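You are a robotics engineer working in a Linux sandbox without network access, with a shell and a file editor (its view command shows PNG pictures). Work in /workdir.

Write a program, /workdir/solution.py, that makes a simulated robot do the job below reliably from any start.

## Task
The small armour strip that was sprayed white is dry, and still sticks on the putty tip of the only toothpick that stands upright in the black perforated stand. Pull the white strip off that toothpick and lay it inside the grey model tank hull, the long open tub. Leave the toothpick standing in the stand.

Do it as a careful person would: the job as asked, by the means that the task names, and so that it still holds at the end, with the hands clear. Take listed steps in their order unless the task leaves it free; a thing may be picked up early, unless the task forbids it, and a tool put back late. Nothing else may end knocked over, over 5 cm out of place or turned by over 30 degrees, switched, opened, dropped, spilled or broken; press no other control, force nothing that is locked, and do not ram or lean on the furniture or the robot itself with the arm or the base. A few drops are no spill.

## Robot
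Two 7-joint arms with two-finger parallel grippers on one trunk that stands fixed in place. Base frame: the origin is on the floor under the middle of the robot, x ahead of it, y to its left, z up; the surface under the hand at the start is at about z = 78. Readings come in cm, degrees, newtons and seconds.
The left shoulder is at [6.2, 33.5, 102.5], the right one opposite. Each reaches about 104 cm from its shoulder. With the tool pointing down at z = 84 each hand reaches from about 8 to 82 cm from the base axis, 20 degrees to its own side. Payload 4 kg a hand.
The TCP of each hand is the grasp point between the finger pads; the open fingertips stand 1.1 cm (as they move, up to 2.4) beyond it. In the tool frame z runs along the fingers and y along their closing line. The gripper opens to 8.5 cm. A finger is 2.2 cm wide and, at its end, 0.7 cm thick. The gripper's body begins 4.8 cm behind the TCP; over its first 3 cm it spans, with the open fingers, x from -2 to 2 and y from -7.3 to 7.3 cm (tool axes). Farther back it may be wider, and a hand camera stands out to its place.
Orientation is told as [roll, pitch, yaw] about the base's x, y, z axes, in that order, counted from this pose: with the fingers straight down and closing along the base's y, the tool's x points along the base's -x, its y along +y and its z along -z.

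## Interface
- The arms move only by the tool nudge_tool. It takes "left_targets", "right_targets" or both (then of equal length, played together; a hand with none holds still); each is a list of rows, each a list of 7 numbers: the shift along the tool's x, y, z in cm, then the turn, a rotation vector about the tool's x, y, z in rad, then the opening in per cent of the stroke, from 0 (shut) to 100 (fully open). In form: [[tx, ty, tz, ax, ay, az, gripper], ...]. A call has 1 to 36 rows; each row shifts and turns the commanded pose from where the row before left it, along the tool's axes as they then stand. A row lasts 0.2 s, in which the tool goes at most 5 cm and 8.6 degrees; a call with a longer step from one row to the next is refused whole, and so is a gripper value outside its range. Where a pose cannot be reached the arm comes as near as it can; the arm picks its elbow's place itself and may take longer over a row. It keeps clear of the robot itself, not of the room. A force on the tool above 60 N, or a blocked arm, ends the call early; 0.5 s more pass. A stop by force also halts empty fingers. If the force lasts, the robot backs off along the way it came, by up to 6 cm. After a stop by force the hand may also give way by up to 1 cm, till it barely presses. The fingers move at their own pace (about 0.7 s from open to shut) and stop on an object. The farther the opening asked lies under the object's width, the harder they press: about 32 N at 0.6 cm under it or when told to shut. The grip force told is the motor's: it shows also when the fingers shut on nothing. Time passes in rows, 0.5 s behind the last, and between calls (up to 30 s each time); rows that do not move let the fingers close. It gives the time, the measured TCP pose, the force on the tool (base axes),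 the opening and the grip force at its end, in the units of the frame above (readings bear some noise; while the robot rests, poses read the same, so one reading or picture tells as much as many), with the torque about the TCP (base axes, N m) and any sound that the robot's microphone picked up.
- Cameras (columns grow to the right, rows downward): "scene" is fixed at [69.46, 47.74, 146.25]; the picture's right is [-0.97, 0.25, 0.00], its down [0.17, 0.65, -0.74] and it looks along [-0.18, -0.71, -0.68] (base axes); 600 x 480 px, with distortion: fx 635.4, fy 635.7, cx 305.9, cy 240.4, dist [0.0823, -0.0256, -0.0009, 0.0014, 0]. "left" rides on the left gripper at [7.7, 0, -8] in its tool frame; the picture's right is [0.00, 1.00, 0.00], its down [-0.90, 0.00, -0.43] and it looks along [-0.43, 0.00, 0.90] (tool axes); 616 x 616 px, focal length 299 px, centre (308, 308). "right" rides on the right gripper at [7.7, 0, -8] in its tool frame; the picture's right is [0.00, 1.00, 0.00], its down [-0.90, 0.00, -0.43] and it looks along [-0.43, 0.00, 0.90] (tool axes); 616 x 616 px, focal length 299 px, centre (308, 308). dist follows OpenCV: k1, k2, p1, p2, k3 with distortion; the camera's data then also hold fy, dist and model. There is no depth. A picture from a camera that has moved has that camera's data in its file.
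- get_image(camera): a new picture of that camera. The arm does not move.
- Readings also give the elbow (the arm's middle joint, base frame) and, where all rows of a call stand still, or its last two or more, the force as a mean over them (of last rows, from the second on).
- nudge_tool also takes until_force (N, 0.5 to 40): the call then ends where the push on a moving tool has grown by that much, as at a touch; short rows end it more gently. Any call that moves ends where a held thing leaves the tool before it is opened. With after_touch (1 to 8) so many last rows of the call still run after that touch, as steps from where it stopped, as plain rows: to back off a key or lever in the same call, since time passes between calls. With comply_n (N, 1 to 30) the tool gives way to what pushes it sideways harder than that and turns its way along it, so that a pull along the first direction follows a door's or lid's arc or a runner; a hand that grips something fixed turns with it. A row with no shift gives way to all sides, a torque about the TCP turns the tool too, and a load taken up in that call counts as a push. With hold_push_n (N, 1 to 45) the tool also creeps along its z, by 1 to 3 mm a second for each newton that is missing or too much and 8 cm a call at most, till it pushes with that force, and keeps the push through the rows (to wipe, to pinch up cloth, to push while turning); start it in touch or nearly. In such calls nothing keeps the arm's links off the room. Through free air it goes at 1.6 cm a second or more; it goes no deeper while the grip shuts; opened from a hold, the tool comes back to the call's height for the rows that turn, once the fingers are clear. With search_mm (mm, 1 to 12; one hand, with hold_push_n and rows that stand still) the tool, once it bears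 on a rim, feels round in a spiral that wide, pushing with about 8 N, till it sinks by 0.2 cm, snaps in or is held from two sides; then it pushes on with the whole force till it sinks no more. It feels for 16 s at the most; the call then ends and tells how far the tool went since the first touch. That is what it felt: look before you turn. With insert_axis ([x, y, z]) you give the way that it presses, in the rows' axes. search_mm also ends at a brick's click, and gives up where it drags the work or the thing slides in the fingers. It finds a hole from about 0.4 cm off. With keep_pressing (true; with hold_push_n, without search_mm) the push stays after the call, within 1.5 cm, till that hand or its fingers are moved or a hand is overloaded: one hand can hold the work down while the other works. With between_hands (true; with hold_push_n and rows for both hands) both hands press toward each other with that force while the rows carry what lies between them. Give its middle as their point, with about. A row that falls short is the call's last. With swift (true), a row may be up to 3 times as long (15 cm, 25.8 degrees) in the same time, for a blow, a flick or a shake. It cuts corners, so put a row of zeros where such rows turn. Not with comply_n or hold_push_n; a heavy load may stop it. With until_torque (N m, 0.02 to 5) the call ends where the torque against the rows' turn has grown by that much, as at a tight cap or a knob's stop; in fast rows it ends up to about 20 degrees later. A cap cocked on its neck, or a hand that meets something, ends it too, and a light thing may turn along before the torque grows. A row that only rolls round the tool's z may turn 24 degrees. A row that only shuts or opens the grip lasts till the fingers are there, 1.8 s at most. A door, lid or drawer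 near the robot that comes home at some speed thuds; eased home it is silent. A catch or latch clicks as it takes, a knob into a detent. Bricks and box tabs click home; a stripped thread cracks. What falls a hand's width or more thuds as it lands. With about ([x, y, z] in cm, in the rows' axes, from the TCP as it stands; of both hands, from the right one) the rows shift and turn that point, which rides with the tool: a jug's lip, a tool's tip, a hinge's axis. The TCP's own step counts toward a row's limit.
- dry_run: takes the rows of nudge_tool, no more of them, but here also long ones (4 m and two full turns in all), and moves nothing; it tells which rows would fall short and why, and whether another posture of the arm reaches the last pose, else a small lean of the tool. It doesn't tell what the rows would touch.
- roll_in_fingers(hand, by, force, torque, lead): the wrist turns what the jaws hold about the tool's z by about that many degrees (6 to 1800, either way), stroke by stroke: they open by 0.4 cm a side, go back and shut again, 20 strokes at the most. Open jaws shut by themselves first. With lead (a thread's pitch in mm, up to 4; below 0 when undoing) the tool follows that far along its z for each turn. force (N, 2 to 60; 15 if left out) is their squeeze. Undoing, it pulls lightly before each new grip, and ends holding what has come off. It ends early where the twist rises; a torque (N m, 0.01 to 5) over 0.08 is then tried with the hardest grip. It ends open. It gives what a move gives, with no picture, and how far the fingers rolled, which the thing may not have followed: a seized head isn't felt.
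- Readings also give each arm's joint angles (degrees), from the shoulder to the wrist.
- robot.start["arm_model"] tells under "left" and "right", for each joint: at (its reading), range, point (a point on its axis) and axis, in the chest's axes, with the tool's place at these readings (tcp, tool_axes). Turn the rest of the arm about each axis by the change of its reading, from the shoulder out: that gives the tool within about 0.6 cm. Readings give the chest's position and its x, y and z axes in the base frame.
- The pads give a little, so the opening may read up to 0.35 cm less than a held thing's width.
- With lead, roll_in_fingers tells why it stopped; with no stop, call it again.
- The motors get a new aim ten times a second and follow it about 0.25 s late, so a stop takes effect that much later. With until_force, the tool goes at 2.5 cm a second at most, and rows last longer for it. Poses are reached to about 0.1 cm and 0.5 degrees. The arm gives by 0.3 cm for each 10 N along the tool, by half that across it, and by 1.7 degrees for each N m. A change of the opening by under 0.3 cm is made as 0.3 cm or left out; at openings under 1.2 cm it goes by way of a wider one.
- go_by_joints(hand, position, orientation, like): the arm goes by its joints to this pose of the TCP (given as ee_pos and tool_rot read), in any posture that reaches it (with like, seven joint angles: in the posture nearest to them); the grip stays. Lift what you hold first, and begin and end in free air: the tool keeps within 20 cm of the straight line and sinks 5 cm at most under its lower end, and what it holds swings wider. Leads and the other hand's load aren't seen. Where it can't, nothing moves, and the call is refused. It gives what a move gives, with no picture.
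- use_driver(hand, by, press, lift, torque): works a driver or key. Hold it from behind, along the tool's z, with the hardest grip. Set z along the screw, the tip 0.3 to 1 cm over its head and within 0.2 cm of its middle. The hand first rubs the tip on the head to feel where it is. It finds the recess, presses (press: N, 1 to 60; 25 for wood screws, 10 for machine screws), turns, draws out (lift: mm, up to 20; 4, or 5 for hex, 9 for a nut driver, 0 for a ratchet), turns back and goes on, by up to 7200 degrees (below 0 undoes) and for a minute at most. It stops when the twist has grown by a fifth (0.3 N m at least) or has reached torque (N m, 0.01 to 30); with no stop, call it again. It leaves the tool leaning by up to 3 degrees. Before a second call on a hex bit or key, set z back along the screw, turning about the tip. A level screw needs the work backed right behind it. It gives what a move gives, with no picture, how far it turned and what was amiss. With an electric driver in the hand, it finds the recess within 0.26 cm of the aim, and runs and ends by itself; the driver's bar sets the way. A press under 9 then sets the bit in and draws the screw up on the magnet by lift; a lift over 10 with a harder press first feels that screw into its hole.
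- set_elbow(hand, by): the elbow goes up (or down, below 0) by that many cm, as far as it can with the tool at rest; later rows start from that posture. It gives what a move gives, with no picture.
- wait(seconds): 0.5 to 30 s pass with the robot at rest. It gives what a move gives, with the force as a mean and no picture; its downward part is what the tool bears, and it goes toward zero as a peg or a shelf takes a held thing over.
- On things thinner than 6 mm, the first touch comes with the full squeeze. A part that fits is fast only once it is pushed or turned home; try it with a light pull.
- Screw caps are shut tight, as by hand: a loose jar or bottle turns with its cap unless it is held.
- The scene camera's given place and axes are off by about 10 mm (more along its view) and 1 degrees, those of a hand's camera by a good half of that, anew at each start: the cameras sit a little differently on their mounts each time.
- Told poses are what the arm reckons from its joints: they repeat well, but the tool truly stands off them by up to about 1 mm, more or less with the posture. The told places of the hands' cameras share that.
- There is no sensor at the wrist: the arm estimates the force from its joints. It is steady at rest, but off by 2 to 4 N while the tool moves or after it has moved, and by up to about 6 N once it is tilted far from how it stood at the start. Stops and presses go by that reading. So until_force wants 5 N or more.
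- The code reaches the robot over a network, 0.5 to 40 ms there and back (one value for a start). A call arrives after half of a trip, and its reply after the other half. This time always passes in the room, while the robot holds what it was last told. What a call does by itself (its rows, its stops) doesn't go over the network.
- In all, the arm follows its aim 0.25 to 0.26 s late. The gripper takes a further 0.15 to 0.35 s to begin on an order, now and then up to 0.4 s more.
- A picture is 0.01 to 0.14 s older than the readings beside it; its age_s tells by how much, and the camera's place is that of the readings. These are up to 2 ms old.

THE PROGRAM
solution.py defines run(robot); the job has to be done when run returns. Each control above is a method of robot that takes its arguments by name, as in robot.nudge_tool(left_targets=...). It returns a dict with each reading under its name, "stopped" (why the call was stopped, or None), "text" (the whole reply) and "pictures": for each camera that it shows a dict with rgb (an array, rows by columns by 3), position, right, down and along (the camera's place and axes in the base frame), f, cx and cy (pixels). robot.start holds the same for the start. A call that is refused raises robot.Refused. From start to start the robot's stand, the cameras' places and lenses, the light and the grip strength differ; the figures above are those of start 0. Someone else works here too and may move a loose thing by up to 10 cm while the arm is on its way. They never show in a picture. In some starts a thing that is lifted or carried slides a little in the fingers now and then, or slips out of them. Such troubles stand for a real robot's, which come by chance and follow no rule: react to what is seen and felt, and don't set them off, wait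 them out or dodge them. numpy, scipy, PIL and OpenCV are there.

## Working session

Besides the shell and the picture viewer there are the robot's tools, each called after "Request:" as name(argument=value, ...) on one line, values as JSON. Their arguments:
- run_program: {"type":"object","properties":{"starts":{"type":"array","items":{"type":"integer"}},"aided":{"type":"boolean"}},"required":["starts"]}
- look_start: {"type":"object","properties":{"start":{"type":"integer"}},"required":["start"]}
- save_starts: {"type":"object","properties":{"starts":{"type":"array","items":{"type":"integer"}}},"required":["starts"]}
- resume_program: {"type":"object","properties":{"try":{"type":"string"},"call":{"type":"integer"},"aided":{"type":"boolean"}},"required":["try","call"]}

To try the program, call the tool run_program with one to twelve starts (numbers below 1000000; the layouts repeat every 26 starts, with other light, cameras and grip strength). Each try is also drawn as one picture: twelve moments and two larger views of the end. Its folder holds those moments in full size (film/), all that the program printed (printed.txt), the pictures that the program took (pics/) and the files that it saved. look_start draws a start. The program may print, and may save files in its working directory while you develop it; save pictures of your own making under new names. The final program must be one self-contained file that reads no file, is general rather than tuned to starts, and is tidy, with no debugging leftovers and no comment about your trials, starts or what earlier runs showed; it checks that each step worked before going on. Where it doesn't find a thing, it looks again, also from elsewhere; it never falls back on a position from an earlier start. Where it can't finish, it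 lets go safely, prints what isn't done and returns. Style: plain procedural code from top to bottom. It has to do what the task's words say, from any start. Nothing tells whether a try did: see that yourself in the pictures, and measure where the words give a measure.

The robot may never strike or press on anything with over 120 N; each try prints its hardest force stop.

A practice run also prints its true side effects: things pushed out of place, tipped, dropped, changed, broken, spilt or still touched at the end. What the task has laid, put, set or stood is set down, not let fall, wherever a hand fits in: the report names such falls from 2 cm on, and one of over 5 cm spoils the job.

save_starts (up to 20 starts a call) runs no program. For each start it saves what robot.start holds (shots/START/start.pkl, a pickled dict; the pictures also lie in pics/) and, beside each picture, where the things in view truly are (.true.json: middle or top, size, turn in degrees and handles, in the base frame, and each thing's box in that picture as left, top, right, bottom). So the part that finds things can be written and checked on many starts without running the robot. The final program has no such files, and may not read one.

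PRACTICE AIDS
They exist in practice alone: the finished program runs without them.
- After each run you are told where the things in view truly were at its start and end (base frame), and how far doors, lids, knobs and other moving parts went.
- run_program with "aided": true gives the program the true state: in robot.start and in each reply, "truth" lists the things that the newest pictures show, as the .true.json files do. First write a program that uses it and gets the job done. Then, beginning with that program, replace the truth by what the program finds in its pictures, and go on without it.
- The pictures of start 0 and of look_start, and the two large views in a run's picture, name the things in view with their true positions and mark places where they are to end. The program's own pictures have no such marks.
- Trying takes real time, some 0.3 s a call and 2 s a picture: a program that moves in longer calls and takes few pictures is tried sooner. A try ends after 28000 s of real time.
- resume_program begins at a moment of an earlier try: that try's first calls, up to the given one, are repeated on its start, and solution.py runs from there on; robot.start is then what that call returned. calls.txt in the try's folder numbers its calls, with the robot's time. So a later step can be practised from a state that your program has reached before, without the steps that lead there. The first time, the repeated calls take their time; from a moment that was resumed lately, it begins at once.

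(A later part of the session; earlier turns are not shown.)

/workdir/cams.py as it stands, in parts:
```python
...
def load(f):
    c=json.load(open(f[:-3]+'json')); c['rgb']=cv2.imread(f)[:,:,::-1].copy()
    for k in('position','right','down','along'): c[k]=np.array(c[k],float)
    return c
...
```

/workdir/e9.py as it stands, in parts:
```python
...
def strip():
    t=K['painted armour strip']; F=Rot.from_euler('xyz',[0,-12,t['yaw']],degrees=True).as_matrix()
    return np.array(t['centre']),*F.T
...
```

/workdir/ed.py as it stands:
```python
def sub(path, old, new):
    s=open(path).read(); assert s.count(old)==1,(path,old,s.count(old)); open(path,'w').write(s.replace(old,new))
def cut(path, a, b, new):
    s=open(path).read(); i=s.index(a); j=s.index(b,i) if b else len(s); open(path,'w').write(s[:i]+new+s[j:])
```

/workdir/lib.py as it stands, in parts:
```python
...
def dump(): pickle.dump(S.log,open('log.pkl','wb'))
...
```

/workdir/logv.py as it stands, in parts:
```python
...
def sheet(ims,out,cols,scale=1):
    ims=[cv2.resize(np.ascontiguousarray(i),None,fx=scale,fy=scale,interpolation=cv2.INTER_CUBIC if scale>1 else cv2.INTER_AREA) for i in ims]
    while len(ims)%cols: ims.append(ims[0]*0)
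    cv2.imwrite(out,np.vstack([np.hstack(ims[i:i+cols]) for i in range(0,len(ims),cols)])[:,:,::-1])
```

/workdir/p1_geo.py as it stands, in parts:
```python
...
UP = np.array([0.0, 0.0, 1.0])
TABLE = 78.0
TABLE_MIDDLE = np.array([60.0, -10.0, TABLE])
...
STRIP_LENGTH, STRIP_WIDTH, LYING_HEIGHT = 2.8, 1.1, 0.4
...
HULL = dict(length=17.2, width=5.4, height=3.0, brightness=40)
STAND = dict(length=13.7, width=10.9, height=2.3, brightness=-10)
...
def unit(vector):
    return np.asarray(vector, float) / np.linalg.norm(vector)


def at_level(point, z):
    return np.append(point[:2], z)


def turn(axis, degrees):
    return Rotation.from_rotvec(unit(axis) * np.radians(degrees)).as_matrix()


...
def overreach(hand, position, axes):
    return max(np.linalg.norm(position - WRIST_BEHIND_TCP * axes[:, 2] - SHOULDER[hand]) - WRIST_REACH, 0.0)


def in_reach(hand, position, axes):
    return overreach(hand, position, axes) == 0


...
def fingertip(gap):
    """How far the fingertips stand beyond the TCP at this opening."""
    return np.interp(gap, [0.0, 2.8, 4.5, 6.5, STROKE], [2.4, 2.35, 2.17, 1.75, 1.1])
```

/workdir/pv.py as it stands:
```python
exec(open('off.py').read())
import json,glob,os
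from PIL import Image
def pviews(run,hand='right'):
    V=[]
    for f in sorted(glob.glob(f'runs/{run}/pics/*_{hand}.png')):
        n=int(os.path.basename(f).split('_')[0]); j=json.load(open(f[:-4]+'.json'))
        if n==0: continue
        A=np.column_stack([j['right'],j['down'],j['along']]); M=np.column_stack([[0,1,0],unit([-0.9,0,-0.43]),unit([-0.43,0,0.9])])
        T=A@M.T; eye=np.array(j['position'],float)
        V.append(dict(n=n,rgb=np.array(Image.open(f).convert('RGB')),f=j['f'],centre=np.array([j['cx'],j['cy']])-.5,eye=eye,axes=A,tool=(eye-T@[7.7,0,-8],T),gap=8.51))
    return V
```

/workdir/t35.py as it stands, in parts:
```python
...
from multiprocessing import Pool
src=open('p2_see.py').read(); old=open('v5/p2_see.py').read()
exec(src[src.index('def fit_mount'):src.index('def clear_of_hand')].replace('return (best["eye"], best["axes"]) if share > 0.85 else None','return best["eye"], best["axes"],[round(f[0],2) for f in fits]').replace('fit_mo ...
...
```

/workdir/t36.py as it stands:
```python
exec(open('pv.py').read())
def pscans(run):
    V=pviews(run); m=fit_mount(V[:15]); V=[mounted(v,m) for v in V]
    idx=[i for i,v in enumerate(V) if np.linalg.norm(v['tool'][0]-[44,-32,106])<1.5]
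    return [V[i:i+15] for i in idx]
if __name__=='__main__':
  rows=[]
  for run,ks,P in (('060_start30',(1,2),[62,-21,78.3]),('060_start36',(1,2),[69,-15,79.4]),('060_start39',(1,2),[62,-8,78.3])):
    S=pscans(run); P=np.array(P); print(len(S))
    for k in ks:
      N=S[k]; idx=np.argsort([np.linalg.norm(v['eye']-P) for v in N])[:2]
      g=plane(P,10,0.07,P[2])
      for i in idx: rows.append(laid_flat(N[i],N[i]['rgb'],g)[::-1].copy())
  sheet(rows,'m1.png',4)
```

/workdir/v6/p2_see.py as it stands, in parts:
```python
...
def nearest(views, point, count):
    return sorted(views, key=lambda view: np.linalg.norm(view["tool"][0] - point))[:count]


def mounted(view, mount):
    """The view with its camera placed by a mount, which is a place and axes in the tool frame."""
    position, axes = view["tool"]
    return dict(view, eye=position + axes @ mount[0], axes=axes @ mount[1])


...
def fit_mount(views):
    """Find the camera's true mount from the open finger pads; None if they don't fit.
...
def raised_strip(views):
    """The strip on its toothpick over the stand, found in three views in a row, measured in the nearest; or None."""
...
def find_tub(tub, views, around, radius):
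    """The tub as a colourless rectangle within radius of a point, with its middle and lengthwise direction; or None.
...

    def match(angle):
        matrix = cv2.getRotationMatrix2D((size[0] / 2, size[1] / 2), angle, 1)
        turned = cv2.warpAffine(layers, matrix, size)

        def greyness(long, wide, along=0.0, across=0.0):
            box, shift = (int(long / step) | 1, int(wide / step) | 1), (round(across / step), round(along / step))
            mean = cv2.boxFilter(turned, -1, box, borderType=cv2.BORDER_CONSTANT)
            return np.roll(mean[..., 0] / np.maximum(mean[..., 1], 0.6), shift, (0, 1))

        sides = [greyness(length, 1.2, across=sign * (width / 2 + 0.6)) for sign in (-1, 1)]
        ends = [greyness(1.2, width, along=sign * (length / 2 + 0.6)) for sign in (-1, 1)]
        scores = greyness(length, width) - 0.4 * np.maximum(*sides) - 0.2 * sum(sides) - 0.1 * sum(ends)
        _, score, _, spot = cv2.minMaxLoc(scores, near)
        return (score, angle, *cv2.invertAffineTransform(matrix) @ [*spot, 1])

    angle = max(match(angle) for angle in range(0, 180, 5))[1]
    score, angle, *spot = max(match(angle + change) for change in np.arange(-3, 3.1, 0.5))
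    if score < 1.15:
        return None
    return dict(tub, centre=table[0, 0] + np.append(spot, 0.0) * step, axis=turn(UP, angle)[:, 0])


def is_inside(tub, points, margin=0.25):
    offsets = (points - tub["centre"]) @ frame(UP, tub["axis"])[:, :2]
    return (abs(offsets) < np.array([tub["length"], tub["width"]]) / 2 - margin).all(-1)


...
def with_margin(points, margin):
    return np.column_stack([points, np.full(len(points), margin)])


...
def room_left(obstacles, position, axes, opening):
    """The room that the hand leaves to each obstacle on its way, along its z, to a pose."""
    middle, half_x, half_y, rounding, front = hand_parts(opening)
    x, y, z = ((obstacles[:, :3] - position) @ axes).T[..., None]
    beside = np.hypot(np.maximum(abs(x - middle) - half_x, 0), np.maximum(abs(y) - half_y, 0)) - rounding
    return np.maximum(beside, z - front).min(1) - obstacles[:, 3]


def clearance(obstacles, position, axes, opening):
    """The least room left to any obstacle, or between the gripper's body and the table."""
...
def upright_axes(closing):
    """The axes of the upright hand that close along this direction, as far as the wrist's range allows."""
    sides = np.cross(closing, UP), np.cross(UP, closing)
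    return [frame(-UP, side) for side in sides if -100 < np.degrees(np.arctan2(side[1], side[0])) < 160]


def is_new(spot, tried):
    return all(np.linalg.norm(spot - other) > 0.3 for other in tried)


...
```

View /workdir/m1.png

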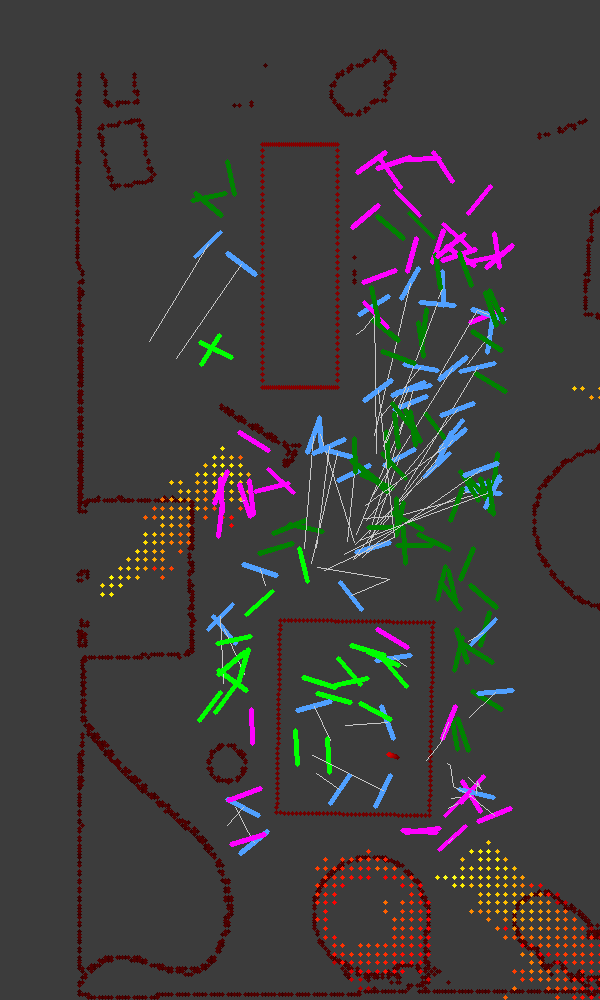

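```bash
cd /workdir && python3 -c "
import json
for t in json.load(open('shots/0/pics/000_scene.true.json'))['things']:
    if 'stand' in t['name'] or 'hull' in t['name'] or 'strip' in t['name']: print(t)"
cat > t38.py <<'EOF'
import os; os.environ['OMP_NUM_THREADS']='1'; os.environ['OPENBLAS_NUM_THREADS']='1'
exec(open('t36.py').read().split("if __name__")[0])
cv2.setNumThreads(0)
from multiprocessing import Pool
RUNS2=sorted(r for r in os.listdir('runs') if r[:3] in('060','064','065') and r not in('060_start32',))
def first(run):
    fn=f'/tmp/s_{run}.pkl'
    if not os.path.exists(fn):
        V=pviews(run)[:15]; m=fit_mount(V); pickle.dump([mounted(v,m) for v in V],open(fn,'wb'))
    return pickle.load(open(fn,'rb'))
def job(run):
    S=first(run); b=raised_strip(S); o=np.round((b['centre']-[73.4,-21.6,84.3])/5)*5
    foot=np.array([74.8,-22,79.6])+o
    st=find_tub(STAND,nearest(S,foot,9),foot,9); h=find_tub(HULL,nearest(S,np.array([68,12.4,78])+o,9),np.array([68,12.4,78])+o,13)
    f=lambda t,c:'None' if t is None else f"{(t['centre']-o-c)[:2]} {np.degrees(np.arctan2(t['axis'][1],t['axis'][0]))%180-90:.1f}"
    return f"{run} {o[:2]} stand {f(st,[72,-19.4,0])} hull {f(h,[68,12.4,0])}"
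if __name__=='__main__':
    with Pool(2) as P: print('\n'.join(P.map(job,RUNS2,1)))
EOF
time python3 t38.py
```

```text
{'name': 'painted armour strip', 'centre': [73.4, -21.6, 84.3], 'size': [2.8, 0.8, 0.8], 'yaw': -10.0, 'tilt': 12, 'foot_top_z': [83.6, 85.0], 'box': [150, 240, 170, 248]}
{'name': 'model tank hull', 'centre': [68.0, 12.4, 79.6], 'size': [17.6, 5.4, 3.0], 'yaw': -90.0, 'tilt': 0, 'foot_top_z': [78.1, 81.1], 'box': [205, 394, 269, 485]}
{'name': 'perforated parts stand', 'centre': [72.0, -19.4, 79.2], 'size': [13.7, 10.9, 2.2], 'yaw': -90.0, 'tilt': 0, 'foot_top_z': [78.1, 80.3], 'box': [135, 236, 221, 324]}
060_start30 [0. 5.] stand [0.12 0.12] -0.5 hull [0.25 0.25] -0.0
060_start31 [-5.  5.] stand [-0.2   0.25] -0.0 hull [-0.05  0.25] -0.0
060_start33 [0. 5.] stand [-0.   0.3] -1.0 hull [0.25 0.4 ] -0.0
060_start34 [-5.  5.] stand [-0.05  0.25] -0.0 hull [-0.05  0.25] -0.0
060_start35 [0. 0.] stand [-0.2   0.25] -0.0 hull [-0.05  0.1 ] -0.0
060_start36 [0. 5.] stand [-0.2  0.4] -0.0 hull None
060_start37 [-5.  5.] stand [0.1  0.25] -0.0 hull [0.25 0.25] -0.0
060_start38 [0. 0.] stand [0.   0.45] -1.0 hull [0.1  0.25] -0.0
060_start39 [0. 5.] stand None hull [0.1  0.25] -0.0
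064_start11 [-5.  5.] stand [-0.05  0.1 ] -0.0 hull [0.1 0.1] -0.0
064_start17 [-5.  5.] stand [0.1  0.25] -0.0 hull [0.25 0.25] -0.0
064_start2 [-5.  5.] stand [-0.16  0.  ] -1.0 hull [0.1 0.1] -0.0
064_start29 [0. 0.] stand [0.   0.45] -1.0 hull [0.25 0.25] -0.0
064_start37 [-5.  5.] stand [0.1  0.25] -0.0 hull [0.25 0.25] -0.0
064_start6 [0. 0.] stand [-0.05  0.25] -0.0 hull None
065_start40 [-5.  5.] stand [-0.2  0.1] -0.0 hull [-0.05  0.1 ] -0.0
065_start41 [ 0. -0.] stand [-0.05  0.1 ] -0.0 hull [ 0.1  -0.05] -0.0
065_start42 [-0.  5.] stand [-0.3   0.16] -1.0 hull [-0.2  0.1] -0.0
065_start43 [-5.  5.] stand [-0.05 -0.05] -0.0 hull [ 0.1  -0.05] -0.0
065_start44 [0. 5.] stand [0.1  0.25] -0.0 hull [0.1  0.25] -0.0
065_start45 [-5.  5.] stand [-0.    0.15] -1.0 hull [0.1 0.1] -0.0
065_start46 [-0.  5.] stand [-0.15  0.15] -1.0 hull [0.1 0.1] -0.0
065_start47 [-5.  5.] stand [-0.05  0.1 ] -0.0 hull [0.1 0.1] -0.0
065_start48 [-0.  5.] stand [-0.2   0.25] -0.0 hull [-0.2   0.25] -0.0
065_start49 [-5.  5.] stand [-0.35  0.1 ] -0.0 hull [-0.2  0.1] -0.0
065_start50 [0. 5.] stand [-0.05  0.1 ] -0.0 hull [0.1 0.1] -0.0
065_start51 [-5.  5.] stand [-0.05  0.4 ] -0.0 hull [0.1 0.4] -0.0
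real	1m25.967s
user	2m24.915s
sys	0m16.751s
```

```bash
cd /workdir && cat > t39.py <<'EOF'
import os; os.environ['OMP_NUM_THREADS']='1'; os.environ['OPENBLAS_NUM_THREADS']='1'
src=open('p2_see.py').read().replace("    if score < 1.15:\n        return None\n    return dict(tub,","    return dict(tub, score=score,")
exec(open('t38.py').read().split("def job")[0]); exec(src)
def data(run):
    fn=f'/tmp/d_{run}.pkl'
    if not os.path.exists(fn):
        S=first(run); b=raised_strip(S); o=np.round((b['centre']-[73.4,-21.6,84.3])/5)*5
        V=pviews(run); m=fit_mount(V[:15]); Lv=pviews(run,'left'); ml=fit_mount(Lv[:5]); Lv=[mounted(v,ml) for v in Lv]
        H=np.array([68,12.4,78])+o
        near=[dict(mounted(v,m),gap=2.76) for v in V[15:] if np.linalg.norm(v['tool'][0]-at_level(H,84.9))<3.5][:1]
        pickle.dump((o,Lv[:5],[v for v in Lv[5:] if v['tool'][0][2]>100][:1],near),open(fn,'wb'))
    return pickle.load(open(fn,'rb'))
def job(run):
    S=first(run); o,L5,L1,near=data(run); H=np.array([68,12.4,78])+o; foot=np.array([74.8,-22,79.6])+o
    f=lambda t,c:f"{t['score']:.2f}/{np.linalg.norm((t['centre']-c)[:2]):.1f}"
    out=[f(find_tub(HULL,L5,TABLE_MIDDLE,42),H),f(find_tub(HULL,L1,TABLE_MIDDLE,42),H),f(find_tub(HULL,near,H,13),H) if near else '-',
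         f(find_tub(HULL,nearest(S,H,9),H,13),H),f(find_tub(STAND,nearest(S,foot,9),foot,9),np.array([72,-19.4,0])+o)]
    return run+' '+'  '.join(out)
if __name__=='__main__':
    print('left5 left1 rightnear rightscan stand')
    with Pool(2) as P: print('\n'.join(P.map(job,RUNS2,1)))
EOF
time python3 t39.py
```

```text
left5 left1 rightnear rightscan stand
060_start30 1.62/0.1  1.65/0.1  1.29/0.5  1.64/0.4  1.74/0.2
060_start31 1.65/0.2  1.68/0.1  1.29/0.5  1.49/0.3  1.70/0.3
060_start33 1.38/0.3  1.36/0.3  1.34/0.5  1.24/0.5  1.73/0.3
060_start34 1.68/0.3  1.70/0.3  1.37/0.1  1.65/0.3  1.76/0.3
060_start35 1.62/0.3  0.00/20.1  -  1.28/0.1  1.53/0.3
060_start36 1.56/0.2  1.43/0.2  1.21/0.4  1.11/0.4  1.70/0.4
060_start37 1.50/0.2  1.52/0.2  1.30/0.4  1.31/0.4  1.72/0.3
060_start38 1.62/0.2  1.65/0.1  1.31/0.9  1.59/0.3  1.75/0.5
060_start39 1.60/0.3  1.64/0.3  -  1.25/0.3  1.13/0.1
064_start11 1.64/0.2  1.68/0.2  1.31/0.1  1.61/0.1  1.70/0.1
064_start17 1.52/0.1  1.57/0.0  1.32/0.7  1.57/0.4  1.72/0.3
064_start2 1.41/0.3  1.37/0.2  1.29/0.2  1.31/0.1  1.71/0.2
064_start29 1.62/0.2  1.66/0.1  1.34/0.4  1.37/0.4  1.73/0.5
064_start37 1.50/0.2  1.54/0.2  1.39/0.5  1.31/0.4  1.72/0.3
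064_start6 1.46/0.2  1.39/0.2  1.27/0.5  1.11/0.1  1.69/0.3
065_start40 1.56/0.3  1.61/0.2  1.33/0.5  1.42/0.1  1.64/0.2
065_start41 1.64/0.4  1.65/0.3  1.40/0.7  1.45/0.1  1.72/0.1
065_start42 1.60/0.2  1.65/0.2  1.38/0.7  1.58/0.2  1.73/0.3
065_start43 1.60/0.2  1.66/0.1  1.29/0.7  1.33/0.1  1.69/0.1
065_start44 1.54/0.2  1.58/0.2  1.42/0.5  1.64/0.3  1.67/0.3
065_start45 1.62/0.0  1.68/0.1  1.38/0.1  1.40/0.1  1.78/0.2
065_start46 1.61/0.2  1.67/0.2  1.36/0.8  1.44/0.1  1.74/0.2
065_start47 1.61/0.3  1.66/0.3  1.32/0.5  1.47/0.1  1.70/0.1
065_start48 1.62/0.3  1.66/0.2  1.33/0.5  1.62/0.3  1.70/0.3
065_start49 1.57/0.5  1.63/0.4  1.39/0.5  1.27/0.2  1.64/0.4
065_start50 1.61/0.4  1.67/0.3  -  1.25/0.1  1.73/0.1
065_start51 1.65/0.3  1.70/0.3  1.40/0.3  1.46/0.4  1.76/0.4
real	3m15.793s
user	5m31.586s
sys	0m36.034s
```

```bash
cd /workdir && cat > t40.py <<'EOF'
exec(open('t39.py').read().split("def job")[0]+open('t39.py').read().split("def job")[1].split("\n",1)[1].split("def data")[0] if 0 else open('t39.py').read().split("\ndef job")[0])
exec(src.replace("    def match(angle):","    near &= (~is_inside(AWAY, table, -2.5)).astype(np.uint8)\n    def match(angle):"))
def job(run):
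    global AWAY
    S=first(run); o,L5,L1,near=data(run); H=np.array([68,12.4,78])+o; AWAY=dict(HULL,centre=H,axis=np.array([0,1.,0]))
    f=lambda t,c:f"{t['score']:.2f}@{(t['centre']-o)[:2].round()}"
    out=[f(find_tub(HULL,L1,TABLE_MIDDLE,42),H),f(find_tub(HULL,near,H,16),H) if near else '-',f(find_tub(HULL,nearest(S,H,9),H,13),H)]
    return run+' '+'  '.join(out)
if __name__=='__main__':
    with Pool(2) as P: print('\n'.join(P.map(job,RUNS2[::2]+['060_start36','064_start6'],1)))
EOF
time python3 t40.py
```

```text
060_start30 1.65@[68. 12.]  0.79@[68.  7.]  1.04@[68.  7.]
060_start33 1.36@[68. 12.]  0.83@[69.  5.]  0.86@[68.  7.]
060_start35 0.00@[63. 32.]  -  0.94@[68.  7.]
060_start37 1.52@[68. 12.]  0.84@[68.  7.]  0.89@[68.  7.]
060_start39 1.64@[68. 12.]  -  0.95@[68.  7.]
064_start17 1.57@[68. 12.]  0.84@[68.  7.]  1.01@[68.  7.]
064_start29 1.66@[68. 13.]  0.80@[68.  7.]  0.95@[68.  7.]
064_start6 1.39@[68. 13.]  0.86@[68.  7.]  0.89@[68.  7.]
065_start41 1.65@[68. 13.]  0.82@[68.  7.]  1.00@[68.  7.]
065_start43 1.66@[68. 12.]  0.86@[66. 22.]  0.94@[68.  7.]
065_start45 1.68@[68. 12.]  0.83@[68.  7.]  0.94@[68.  7.]
065_start47 1.66@[68. 12.]  0.82@[68.  7.]  0.97@[68.  7.]
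065_start49 1.63@[68. 12.]  0.87@[68.  7.]  0.91@[68.  7.]
065_start51 1.70@[68. 12.]  0.83@[68.  7.]  0.94@[68.  7.]
060_start36 1.43@[68. 12.]  0.95@[68.  7.]  0.83@[68.  7.]
064_start6 1.39@[68. 13.]  0.86@[68.  7.]  0.89@[68.  7.]
real	0m23.089s
user	0m41.891s
sys	0m1.198s
```

View /workdir/m1.png

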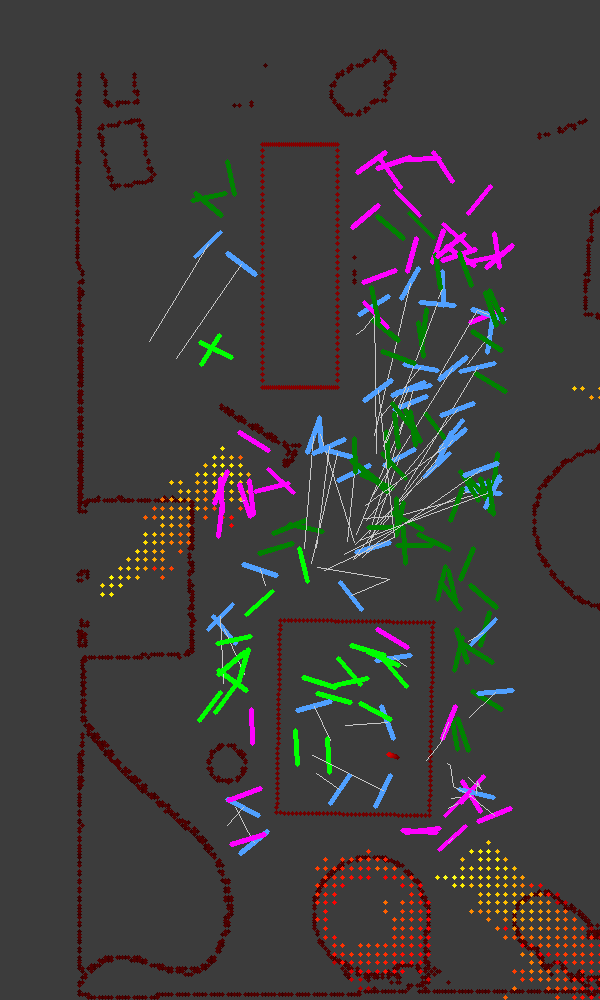

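```bash
cd /workdir && sed -i 's/return d.max(),P\[d.argmax()\]/return d.max(),P[d.argmax(),:3]/' t41.py && time python3 t41.py a 150
```

```text
[('G', 78), ('pG', 44), ('ppG', 3), ('ppppG', 1)]
stuck [(8, ''), (9, 'pp'), (11, ''), (22, ''), (24, 'p'), (26, ''), (32, 'bp'), (34, ''), (51, ''), (71, ''), (75, ''), (83, 'b'), (91, 'pp'), (100, 'pp'), (108, ''), (112, 'p'), (115, 'p'), (116, ''), (124, 'p'), (127, ''), (132, 'pp'), (136, ''), (144, ''), (148, 'p')] 24 t [ 0.15  6.51 21.88]
real	2m51.555s
user	5m33.131s
sys	0m0.568s
```

View /workdir/m1.png

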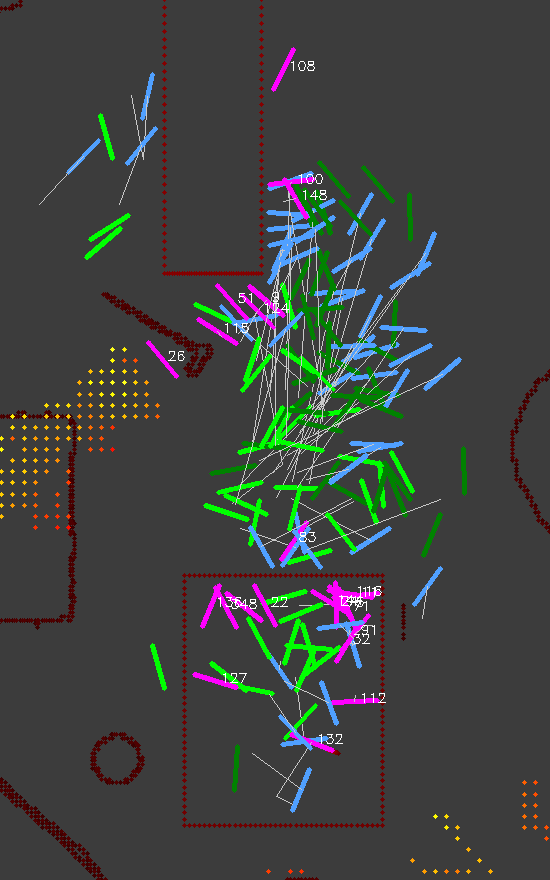

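```bash
cd /workdir && cat > var1.py <<'EOF'
OPT=os.environ.get('OPT','')
def floor_grip(strip, obstacles, tried=()):
    floor = strip["centre"] - LYING_HEIGHT / 2 * UP
    obstacles = obstacles[np.linalg.norm(obstacles[:, :2] - floor[:2], axis=1) < 3 + 2 * (obstacles[:, 2] - TABLE)]
    opening = STRIP_LENGTH + 1.1 + max(STRIP_LENGTH - strip["length"], 0.0)
    leaning, askew = list(itertools.product([0], (0, 2, -2), range(-20, 37, 4))), [(12, 0, 0), (-12, 0, 0)]
    angles = sorted(leaning + askew, key=np.linalg.norm)
    rotations = Rotation.from_euler("ZXY", angles, degrees=True).as_matrix()
    costs = np.abs(angles) @ (0.04, 0.15, 0.005)
    best = dict(score=-np.inf)
    for (rotation, cost), upright in itertools.product(zip(rotations, costs), upright_axes(strip["axis"])):
        axes = upright @ rotation
        short = overreach("right", floor + 3 * UP - fingertip(opening) * axes[:, 2], axes)
        slope = (STRIP_LENGTH + 0.7) * abs(axes[2, 1])
        for shift in (0.0, 0.3, -0.3, 0.55, -0.55, 0.75, -0.75, 0.9, -0.9):
            edge_height = shift * axes[2, 0] + 1.1 * abs(axes[2, 0])
            off_middle = abs(shift) + STRIP_LENGTH / 2 * abs(axes[:, 0] @ strip["axis"])
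            drawback = cost + shift ** 2 + 4 * edge_height + 0.2 * short + 2 * (short > 0)
            if edge_height + slope < 0.22 and off_middle < 0.95 and 1 - drawback > best["score"]:
                position = floor + (edge_height + slope / 2) * UP - axes @ (shift, 0, fingertip(opening))
                room = clearance(obstacles, position, axes, opening)
                score = min(room, 1) - drawback - 2 * (room < 0)
                if score > best["score"] and is_new(position, tried):
                    best = dict(position=position, axes=axes, opening=opening, score=score, possible=room > 0 and not short)
    return best

def simulate_pushes(strip, fronts, forward, deep=0.7, wide=1.1):
    corners = np.array([[1 + 1j], [1 - 1j], [-1 - 1j], [-1 + 1j]])
    spread = (STRIP_LENGTH ** 2 + STRIP_WIDTH ** 2) / 12
    place, heading, states = complex(*strip["centre"][:2]), complex(*strip["axis"][:2]), []
    for front in fronts:
        boxes = [(front - deep * forward, forward, deep, wide), (place, heading, STRIP_LENGTH / 2, STRIP_WIDTH / 2)]
        for sign in (1, -1):
            (middle, direction, half_x, half_y), (other_middle, other_direction, other_x, other_y) = boxes[::sign]
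            points = other_middle + other_direction * (corners.real * other_x + 1j * corners.imag * other_y)
            local = (points - middle) / direction
            depth_x, depth_y = half_x - abs(local.real), half_y - abs(local.imag)
            normal = sign * direction * np.where(depth_x < depth_y, np.sign(local.real), 1j * np.sign(local.imag))
            lever = (np.conj(points - place) * normal).imag
            shove = np.maximum(np.minimum(depth_x, depth_y), 0) / (1 + lever ** 2 / spread)
            place, heading = place + (shove * normal).sum(0), heading * np.exp(1j * (shove * lever).sum(0) / spread)
        states.append((place, heading))
    return np.moveaxis(states, 1, 0)

def pushing_poses(start, end, obstacles, pad):
    forward = unit(end - start)
    leans = sorted(itertools.product(range(-10, 36, 5), (0, 4, -4, 8, -8)),
                   key=lambda lean: abs(lean[0] - 10) + 3 * abs(lean[1]))
    for (ahead, sideways), upright in itertools.product(leans, upright_axes(forward if pad[0]<1 else np.cross(UP,forward))):
        axes = turn(np.cross(UP, forward), ahead) @ turn(forward, sideways) @ upright
        corners = np.array(list(itertools.product((-1.0, 1.0), (-0.7, 0.7), [fingertip(0)]))) @ axes.T
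        offset = corners[np.argsort(corners @ forward)[2:]].mean(0)
        places = np.linspace(start, end, int(np.linalg.norm(end - start)) + 2) - at_level(offset, corners[:, 2].min())
        if all(in_reach("right", place + 3 * UP, axes) and clearance(obstacles, place, axes, 0.0) > 0
               for place in places):
            return dict(start=places[0], end=places[-1], axes=axes, spot=start, pad=pad)
    return None

def floor_pushes(strip, obstacles, tried):
  floor = strip["centre"] - LYING_HEIGHT / 2 * UP
  options, memo = [], {}
  def point(number, z):
        return np.array([number.real, number.imag, z])
  def ease(place, heading):
        key=(round(place.real/0.4),round(place.imag/0.4),round(np.angle(heading**2)/0.35))
        if key not in memo: memo[key]=floor_grip(dict(strip,centre=point(place,strip['centre'][2]),axis=point(heading,0.)),obstacles)['score']
        return memo[key]
  present_ease = floor_grip(strip, obstacles, tried)['score']
  for pad in [(0.7,1.1)]+[(1.1,0.7)]*('n' in OPT):
    angles, offsets = (grid.ravel() for grid in np.meshgrid(np.radians(range(0, 360, 15)), np.arange(-2.0, 2.1, 0.5)))
    forward = complex(*strip["axis"][:2]) * np.exp(1j * angles)
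    fronts = complex(*floor[:2]) + forward * (np.arange(-2.5, 13, 0.05)[:, None] + 1j * offsets)
    places, headings = simulate_pushes(strip, fronts, forward, *pad)
    spines = places[..., None] + headings[..., None] * np.linspace(-1, 1, 5)
    low = cKDTree(obstacles[obstacles[:, 2] < floor[2] + 1.5, :2])
    rooms = np.minimum(low.query(np.stack([spines.real, spines.imag], -1))[0].min(2), 0.9 if 'w' not in OPT else 0.6)
    for k, contact in enumerate((places != places[0]).argmax(0)):
        start = point(fronts[contact - (10 if 'c' not in OPT else 6), k], floor[2])
        if not contact or not is_new(start, tried):
            continue
        for distance in (0.7, 1.3, 2.0, 3.5, 5.5, 8.0, 11.0):
            step = contact + int(distance / 0.05)
            if rooms[:step, k].min() < rooms[0, k] - 0.1: break
            push = pushing_poses(start, point(fronts[step, k], floor[2]), obstacles, pad)
            if not push: break
            options.append(dict(push,gain=ease(places[step, k],headings[step, k]) - present_ease - 0.02 * distance - 0.05 * abs(offsets[k])))
            if places[step, k] == places[-1, k]:
                break
  return max(options,key=lambda p:p['gain'],default=None)

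def plan_fetch(s,ob,tried):
    last=None
    for slack in (0,0.35)[:1+('s' in OPT)]:
        o=ob.copy(); o[o[:,2]<TABLE+3.2,3]-=slack
        g=floor_grip(s,o,tried)
        if g.get('possible'): return g,None
        p=floor_pushes(s,o,tried)
        if p and p['gain']>0.2: return None,p
        last=last or p
    return None,(last if 'e' in OPT else None)
BLOCK='b' not in OPT
EOF
ST='[8,9,11,22,24,26,32,34,51,71,75,83,91,100,108,112,115,116,124,127,132,136,144,148]'
time OPT=e timeout 570 python3 t41.py a "$ST" var1.py
```

```text
[('pG', 5), ('ppG', 3), ('pppG', 1), ('bppG', 1)]
stuck [(11, 'pp'), (22, 'pbpppppp'), (26, ''), (34, 'ppppppp'), (51, 'ppppp'), (71, 'pppp'), (75, 'ppppppp'), (83, 'bpbpppp'), (100, 'pppppp'), (108, ''), (112, 'pppppppp'), (115, 'p'), (116, ''), (136, 'pppp')] 14 t [14.17 39.62 54.77]
real	3m49.989s
user	7m27.651s
sys	0m0.639s
```

```bash
cd /workdir && ST='[8,9,11,22,24,26,32,34,51,71,75,83,91,100,108,112,115,116,124,127,132,136,144,148]'
for o in ens enswcb; do echo $o; OPT=$o python3 t41.py a "$ST" var1.py; done
```

```text
ens
Still running in the background as job /tmp/bash_jobs.1000/c55b5eeb1d1c (pid 11197).
```

```bash
cat /tmp/bash_jobs.1000/c55b5eeb1d1c/stdout
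```

```text
ens
[('pG', 6), ('ppG', 2), ('bpppG', 1)]
stuck [(11, 'bbbbbbbbbb'), (22, 'pbbbbbbbbb'), (26, 'bbbbbb'), (34, 'bbbbbbbbbb'), (51, 'bbbbbbbbbb'), (71, 'bbbbbbbbbb'), (75, 'bbbbbbbbbb'), (83, 'bpbbbbbbbb'), (100, 'pbbbbbbbbb'), (108, 'pbbbbbbbbb'), (112, 'pbbbbbbbbb'), (115, 'pb'), (116, 'bbbbbbbbbb'), (136, 'bbbbbbbbbb'), (148, 'bbbbbbbbbb')] 15 t [ 40.83 109.65 135.27]
enswcb
```

```bash
cat /tmp/bash_jobs.1000/c55b5eeb1d1c/stdout | tail -3
```

```text
enswcb
[('pG', 7), ('ppG', 2), ('bppG', 1)]
stuck [(11, 'bbbppbpbbb'), (22, 'bpbbbpbpbb'), (26, 'bbbbbb'), (32, 'bbpbbbpbpb'), (34, 'bbbbpbpbpb'), (51, 'pbbbbbbbbp'), (71, 'bpbpbpbpbp'), (75, 'bbppbbppbp'), (100, 'pbppbppbpb'), (108, 'pbpbpbbpbp'), (112, 'pbbbppbpbp'), (115, 'pp'), (116, 'bpbpbpbpbb'), (136, 'bpbpbpbpbp')] 14 t [ 32.83 113.8  150.83]
```

```bash
cd /workdir && cat > t42.py <<'EOF'
exec(open('t41.py').read().split("if __name__=='__main__':\n  ks")[0])
_pf=plan_fetch; PL=[]
def plan_fetch(*a):
    r=_pf(*a); PL.append(r); return r
def job2(k):
    PL.clear(); w,l,t,log,o=job(k); O=start(k)[1]; c=w[0]['centre']
    im=np.full((400,400,3),60,np.uint8); q=lambda p:tuple(((p[:2]-c[:2]+6)/0.03).astype(int).tolist())
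    for p in O[O[:,2]<85]: cv2.circle(im,q(p),2,(0,0,200),-1)
    for i,s in enumerate(w):
        n=np.cross(UP,s['axis']); cv2.polylines(im,[np.array([q(s['centre']+a*1.4*s['axis']+b*.55*n) for a,b in((1,1),(1,-1),(-1,-1),(-1,1))])],True,(255,255,255) if i==0 else (0,255,255) if i==1 else (80,160,80),1)
    for i,(g,p) in enumerate(PL[:3]):
        if p: cv2.arrowedLine(im,q(p['spot']),q(p['spot']+p['end']-p['start']),(0,255,0) if i==0 else (255,0,255),1)
    im=im[::-1].copy(); cv2.putText(im,f"{k} w{k%3} {log} "+' '.join('%.1f'%p['gain'] for g,p in PL[:4] if p),(5,20),0,0.5,(255,255,255)); return im
with Pool(2) as PP: R=PP.map(job2,eval(sys.argv[2]),1)
sheet(R,'m1.png',3,1)
EOF
sed -i 's/for n in range(10):/for n in range(int(os.environ.get("N",10))):/' t41.py; time N=3 OPT=en python3 t42.py a "[22,34,136,112,51,83]" var1.py
```

```text
real	1m29.143s
user	2m34.690s
sys	0m0.190s
```

View /workdir/m1.png

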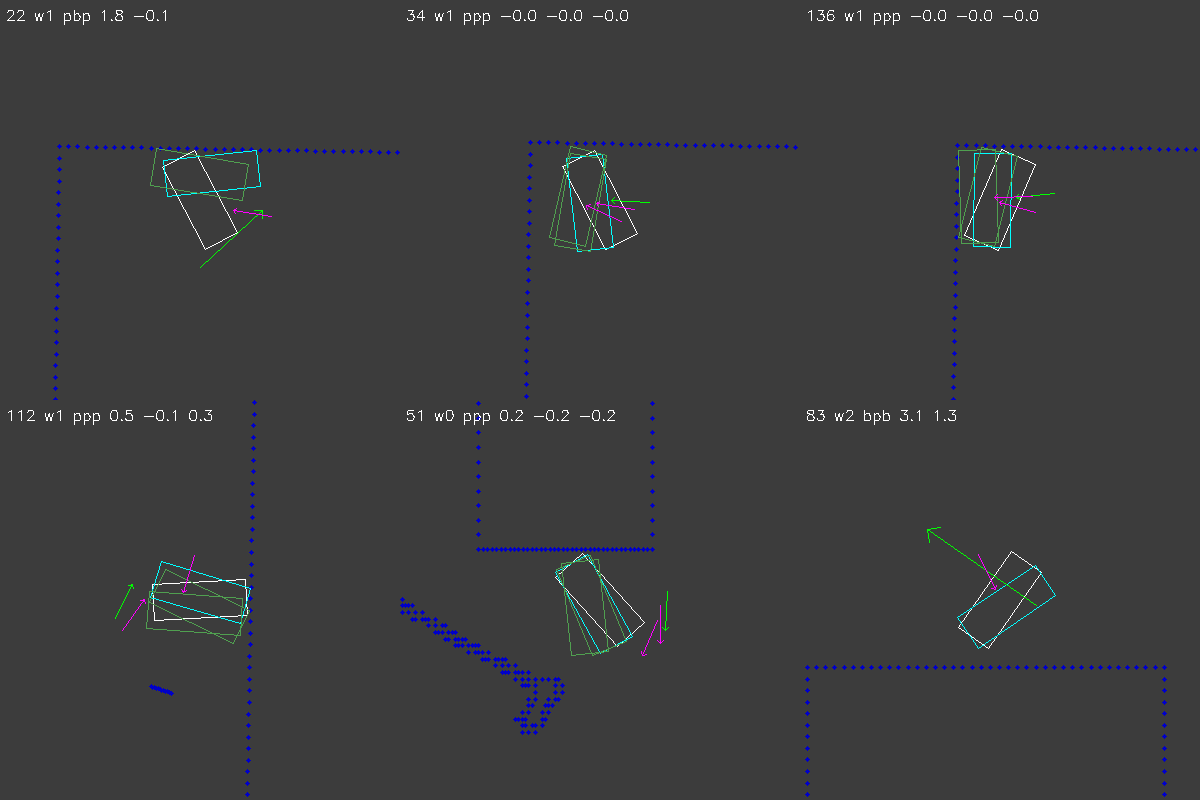

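```bash
cd /workdir && python3 - <<'EOF'
from ed import *
s=open('var1.py').read()
s=s.replace('''    forward = unit(end - start)
    leans''','''    forward = unit(end - start)
    obstacles = obstacles[np.linalg.norm(obstacles[:, :2] - (start + end)[:2] / 2, axis=1) < 3 + np.linalg.norm(end - start) / 2 + 2 * (obstacles[:, 2] - TABLE)]
    leans''')
s=s.replace('''spot=start, pad=pad)''','''spot=start, pad=pad, room=clearance(obstacles, places[0], axes, 0.0))''')
s=s.replace("- 0.05 * abs(offsets[k])))","- 0.05 * abs(offsets[k]) + min(push['room'], 0.4) - 0.4))")
s=s.replace("p['gain']>0.2","p['gain']>0.0")
s=s.replace("BLOCK='b' not in OPT","BLOCK=False")
open('var2.py','w').write(s)
sub('t41.py',"with_margin(np.reshape(blocked,(-1,3)),0.1)]);","with_margin(np.reshape(blocked,(-1,3)),0.1) if BLOCK else np.reshape(blocked,(-1,4))]);")
sub('t41.py',"            elif g: tried.append(pos)","            else:\n                rm=room_left(ob,pos,ax,op); blocked.append(ob[rm.argmin()]+[0,0,0,rm.min()+0.15])")
EOF
ST='[8,9,11,22,24,26,32,34,51,71,75,83,91,100,108,112,115,116,124,127,132,136,144,148]'
(for o in x n; do echo $o; OPT=$o python3 t41.py a "$ST" var2.py; done) > /tmp/o1.txt 2>&1; cat /tmp/o1.txt
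```

```text
x
[('pG', 6), ('ppG', 2), ('pbpbpbpG', 1), ('bG', 1)]
stuck [(11, ''), (24, 'p'), (26, ''), (34, ''), (51, ''), (71, ''), (75, ''), (100, 'p'), (108, ''), (112, 'p'), (115, ''), (116, ''), (136, ''), (148, '')] 14 t [ 2.56  8.09 12.92]
n
[('pG', 6), ('ppG', 2), ('pbpbbppG', 1), ('ppppG', 1), ('bG', 1)]
stuck [(11, ''), (26, ''), (34, ''), (51, 'p'), (71, ''), (75, ''), (100, 'p'), (108, 'pp'), (112, 'p'), (115, ''), (116, ''), (136, ''), (148, '')] 13 t [ 5.51 18.88 25.69]
```

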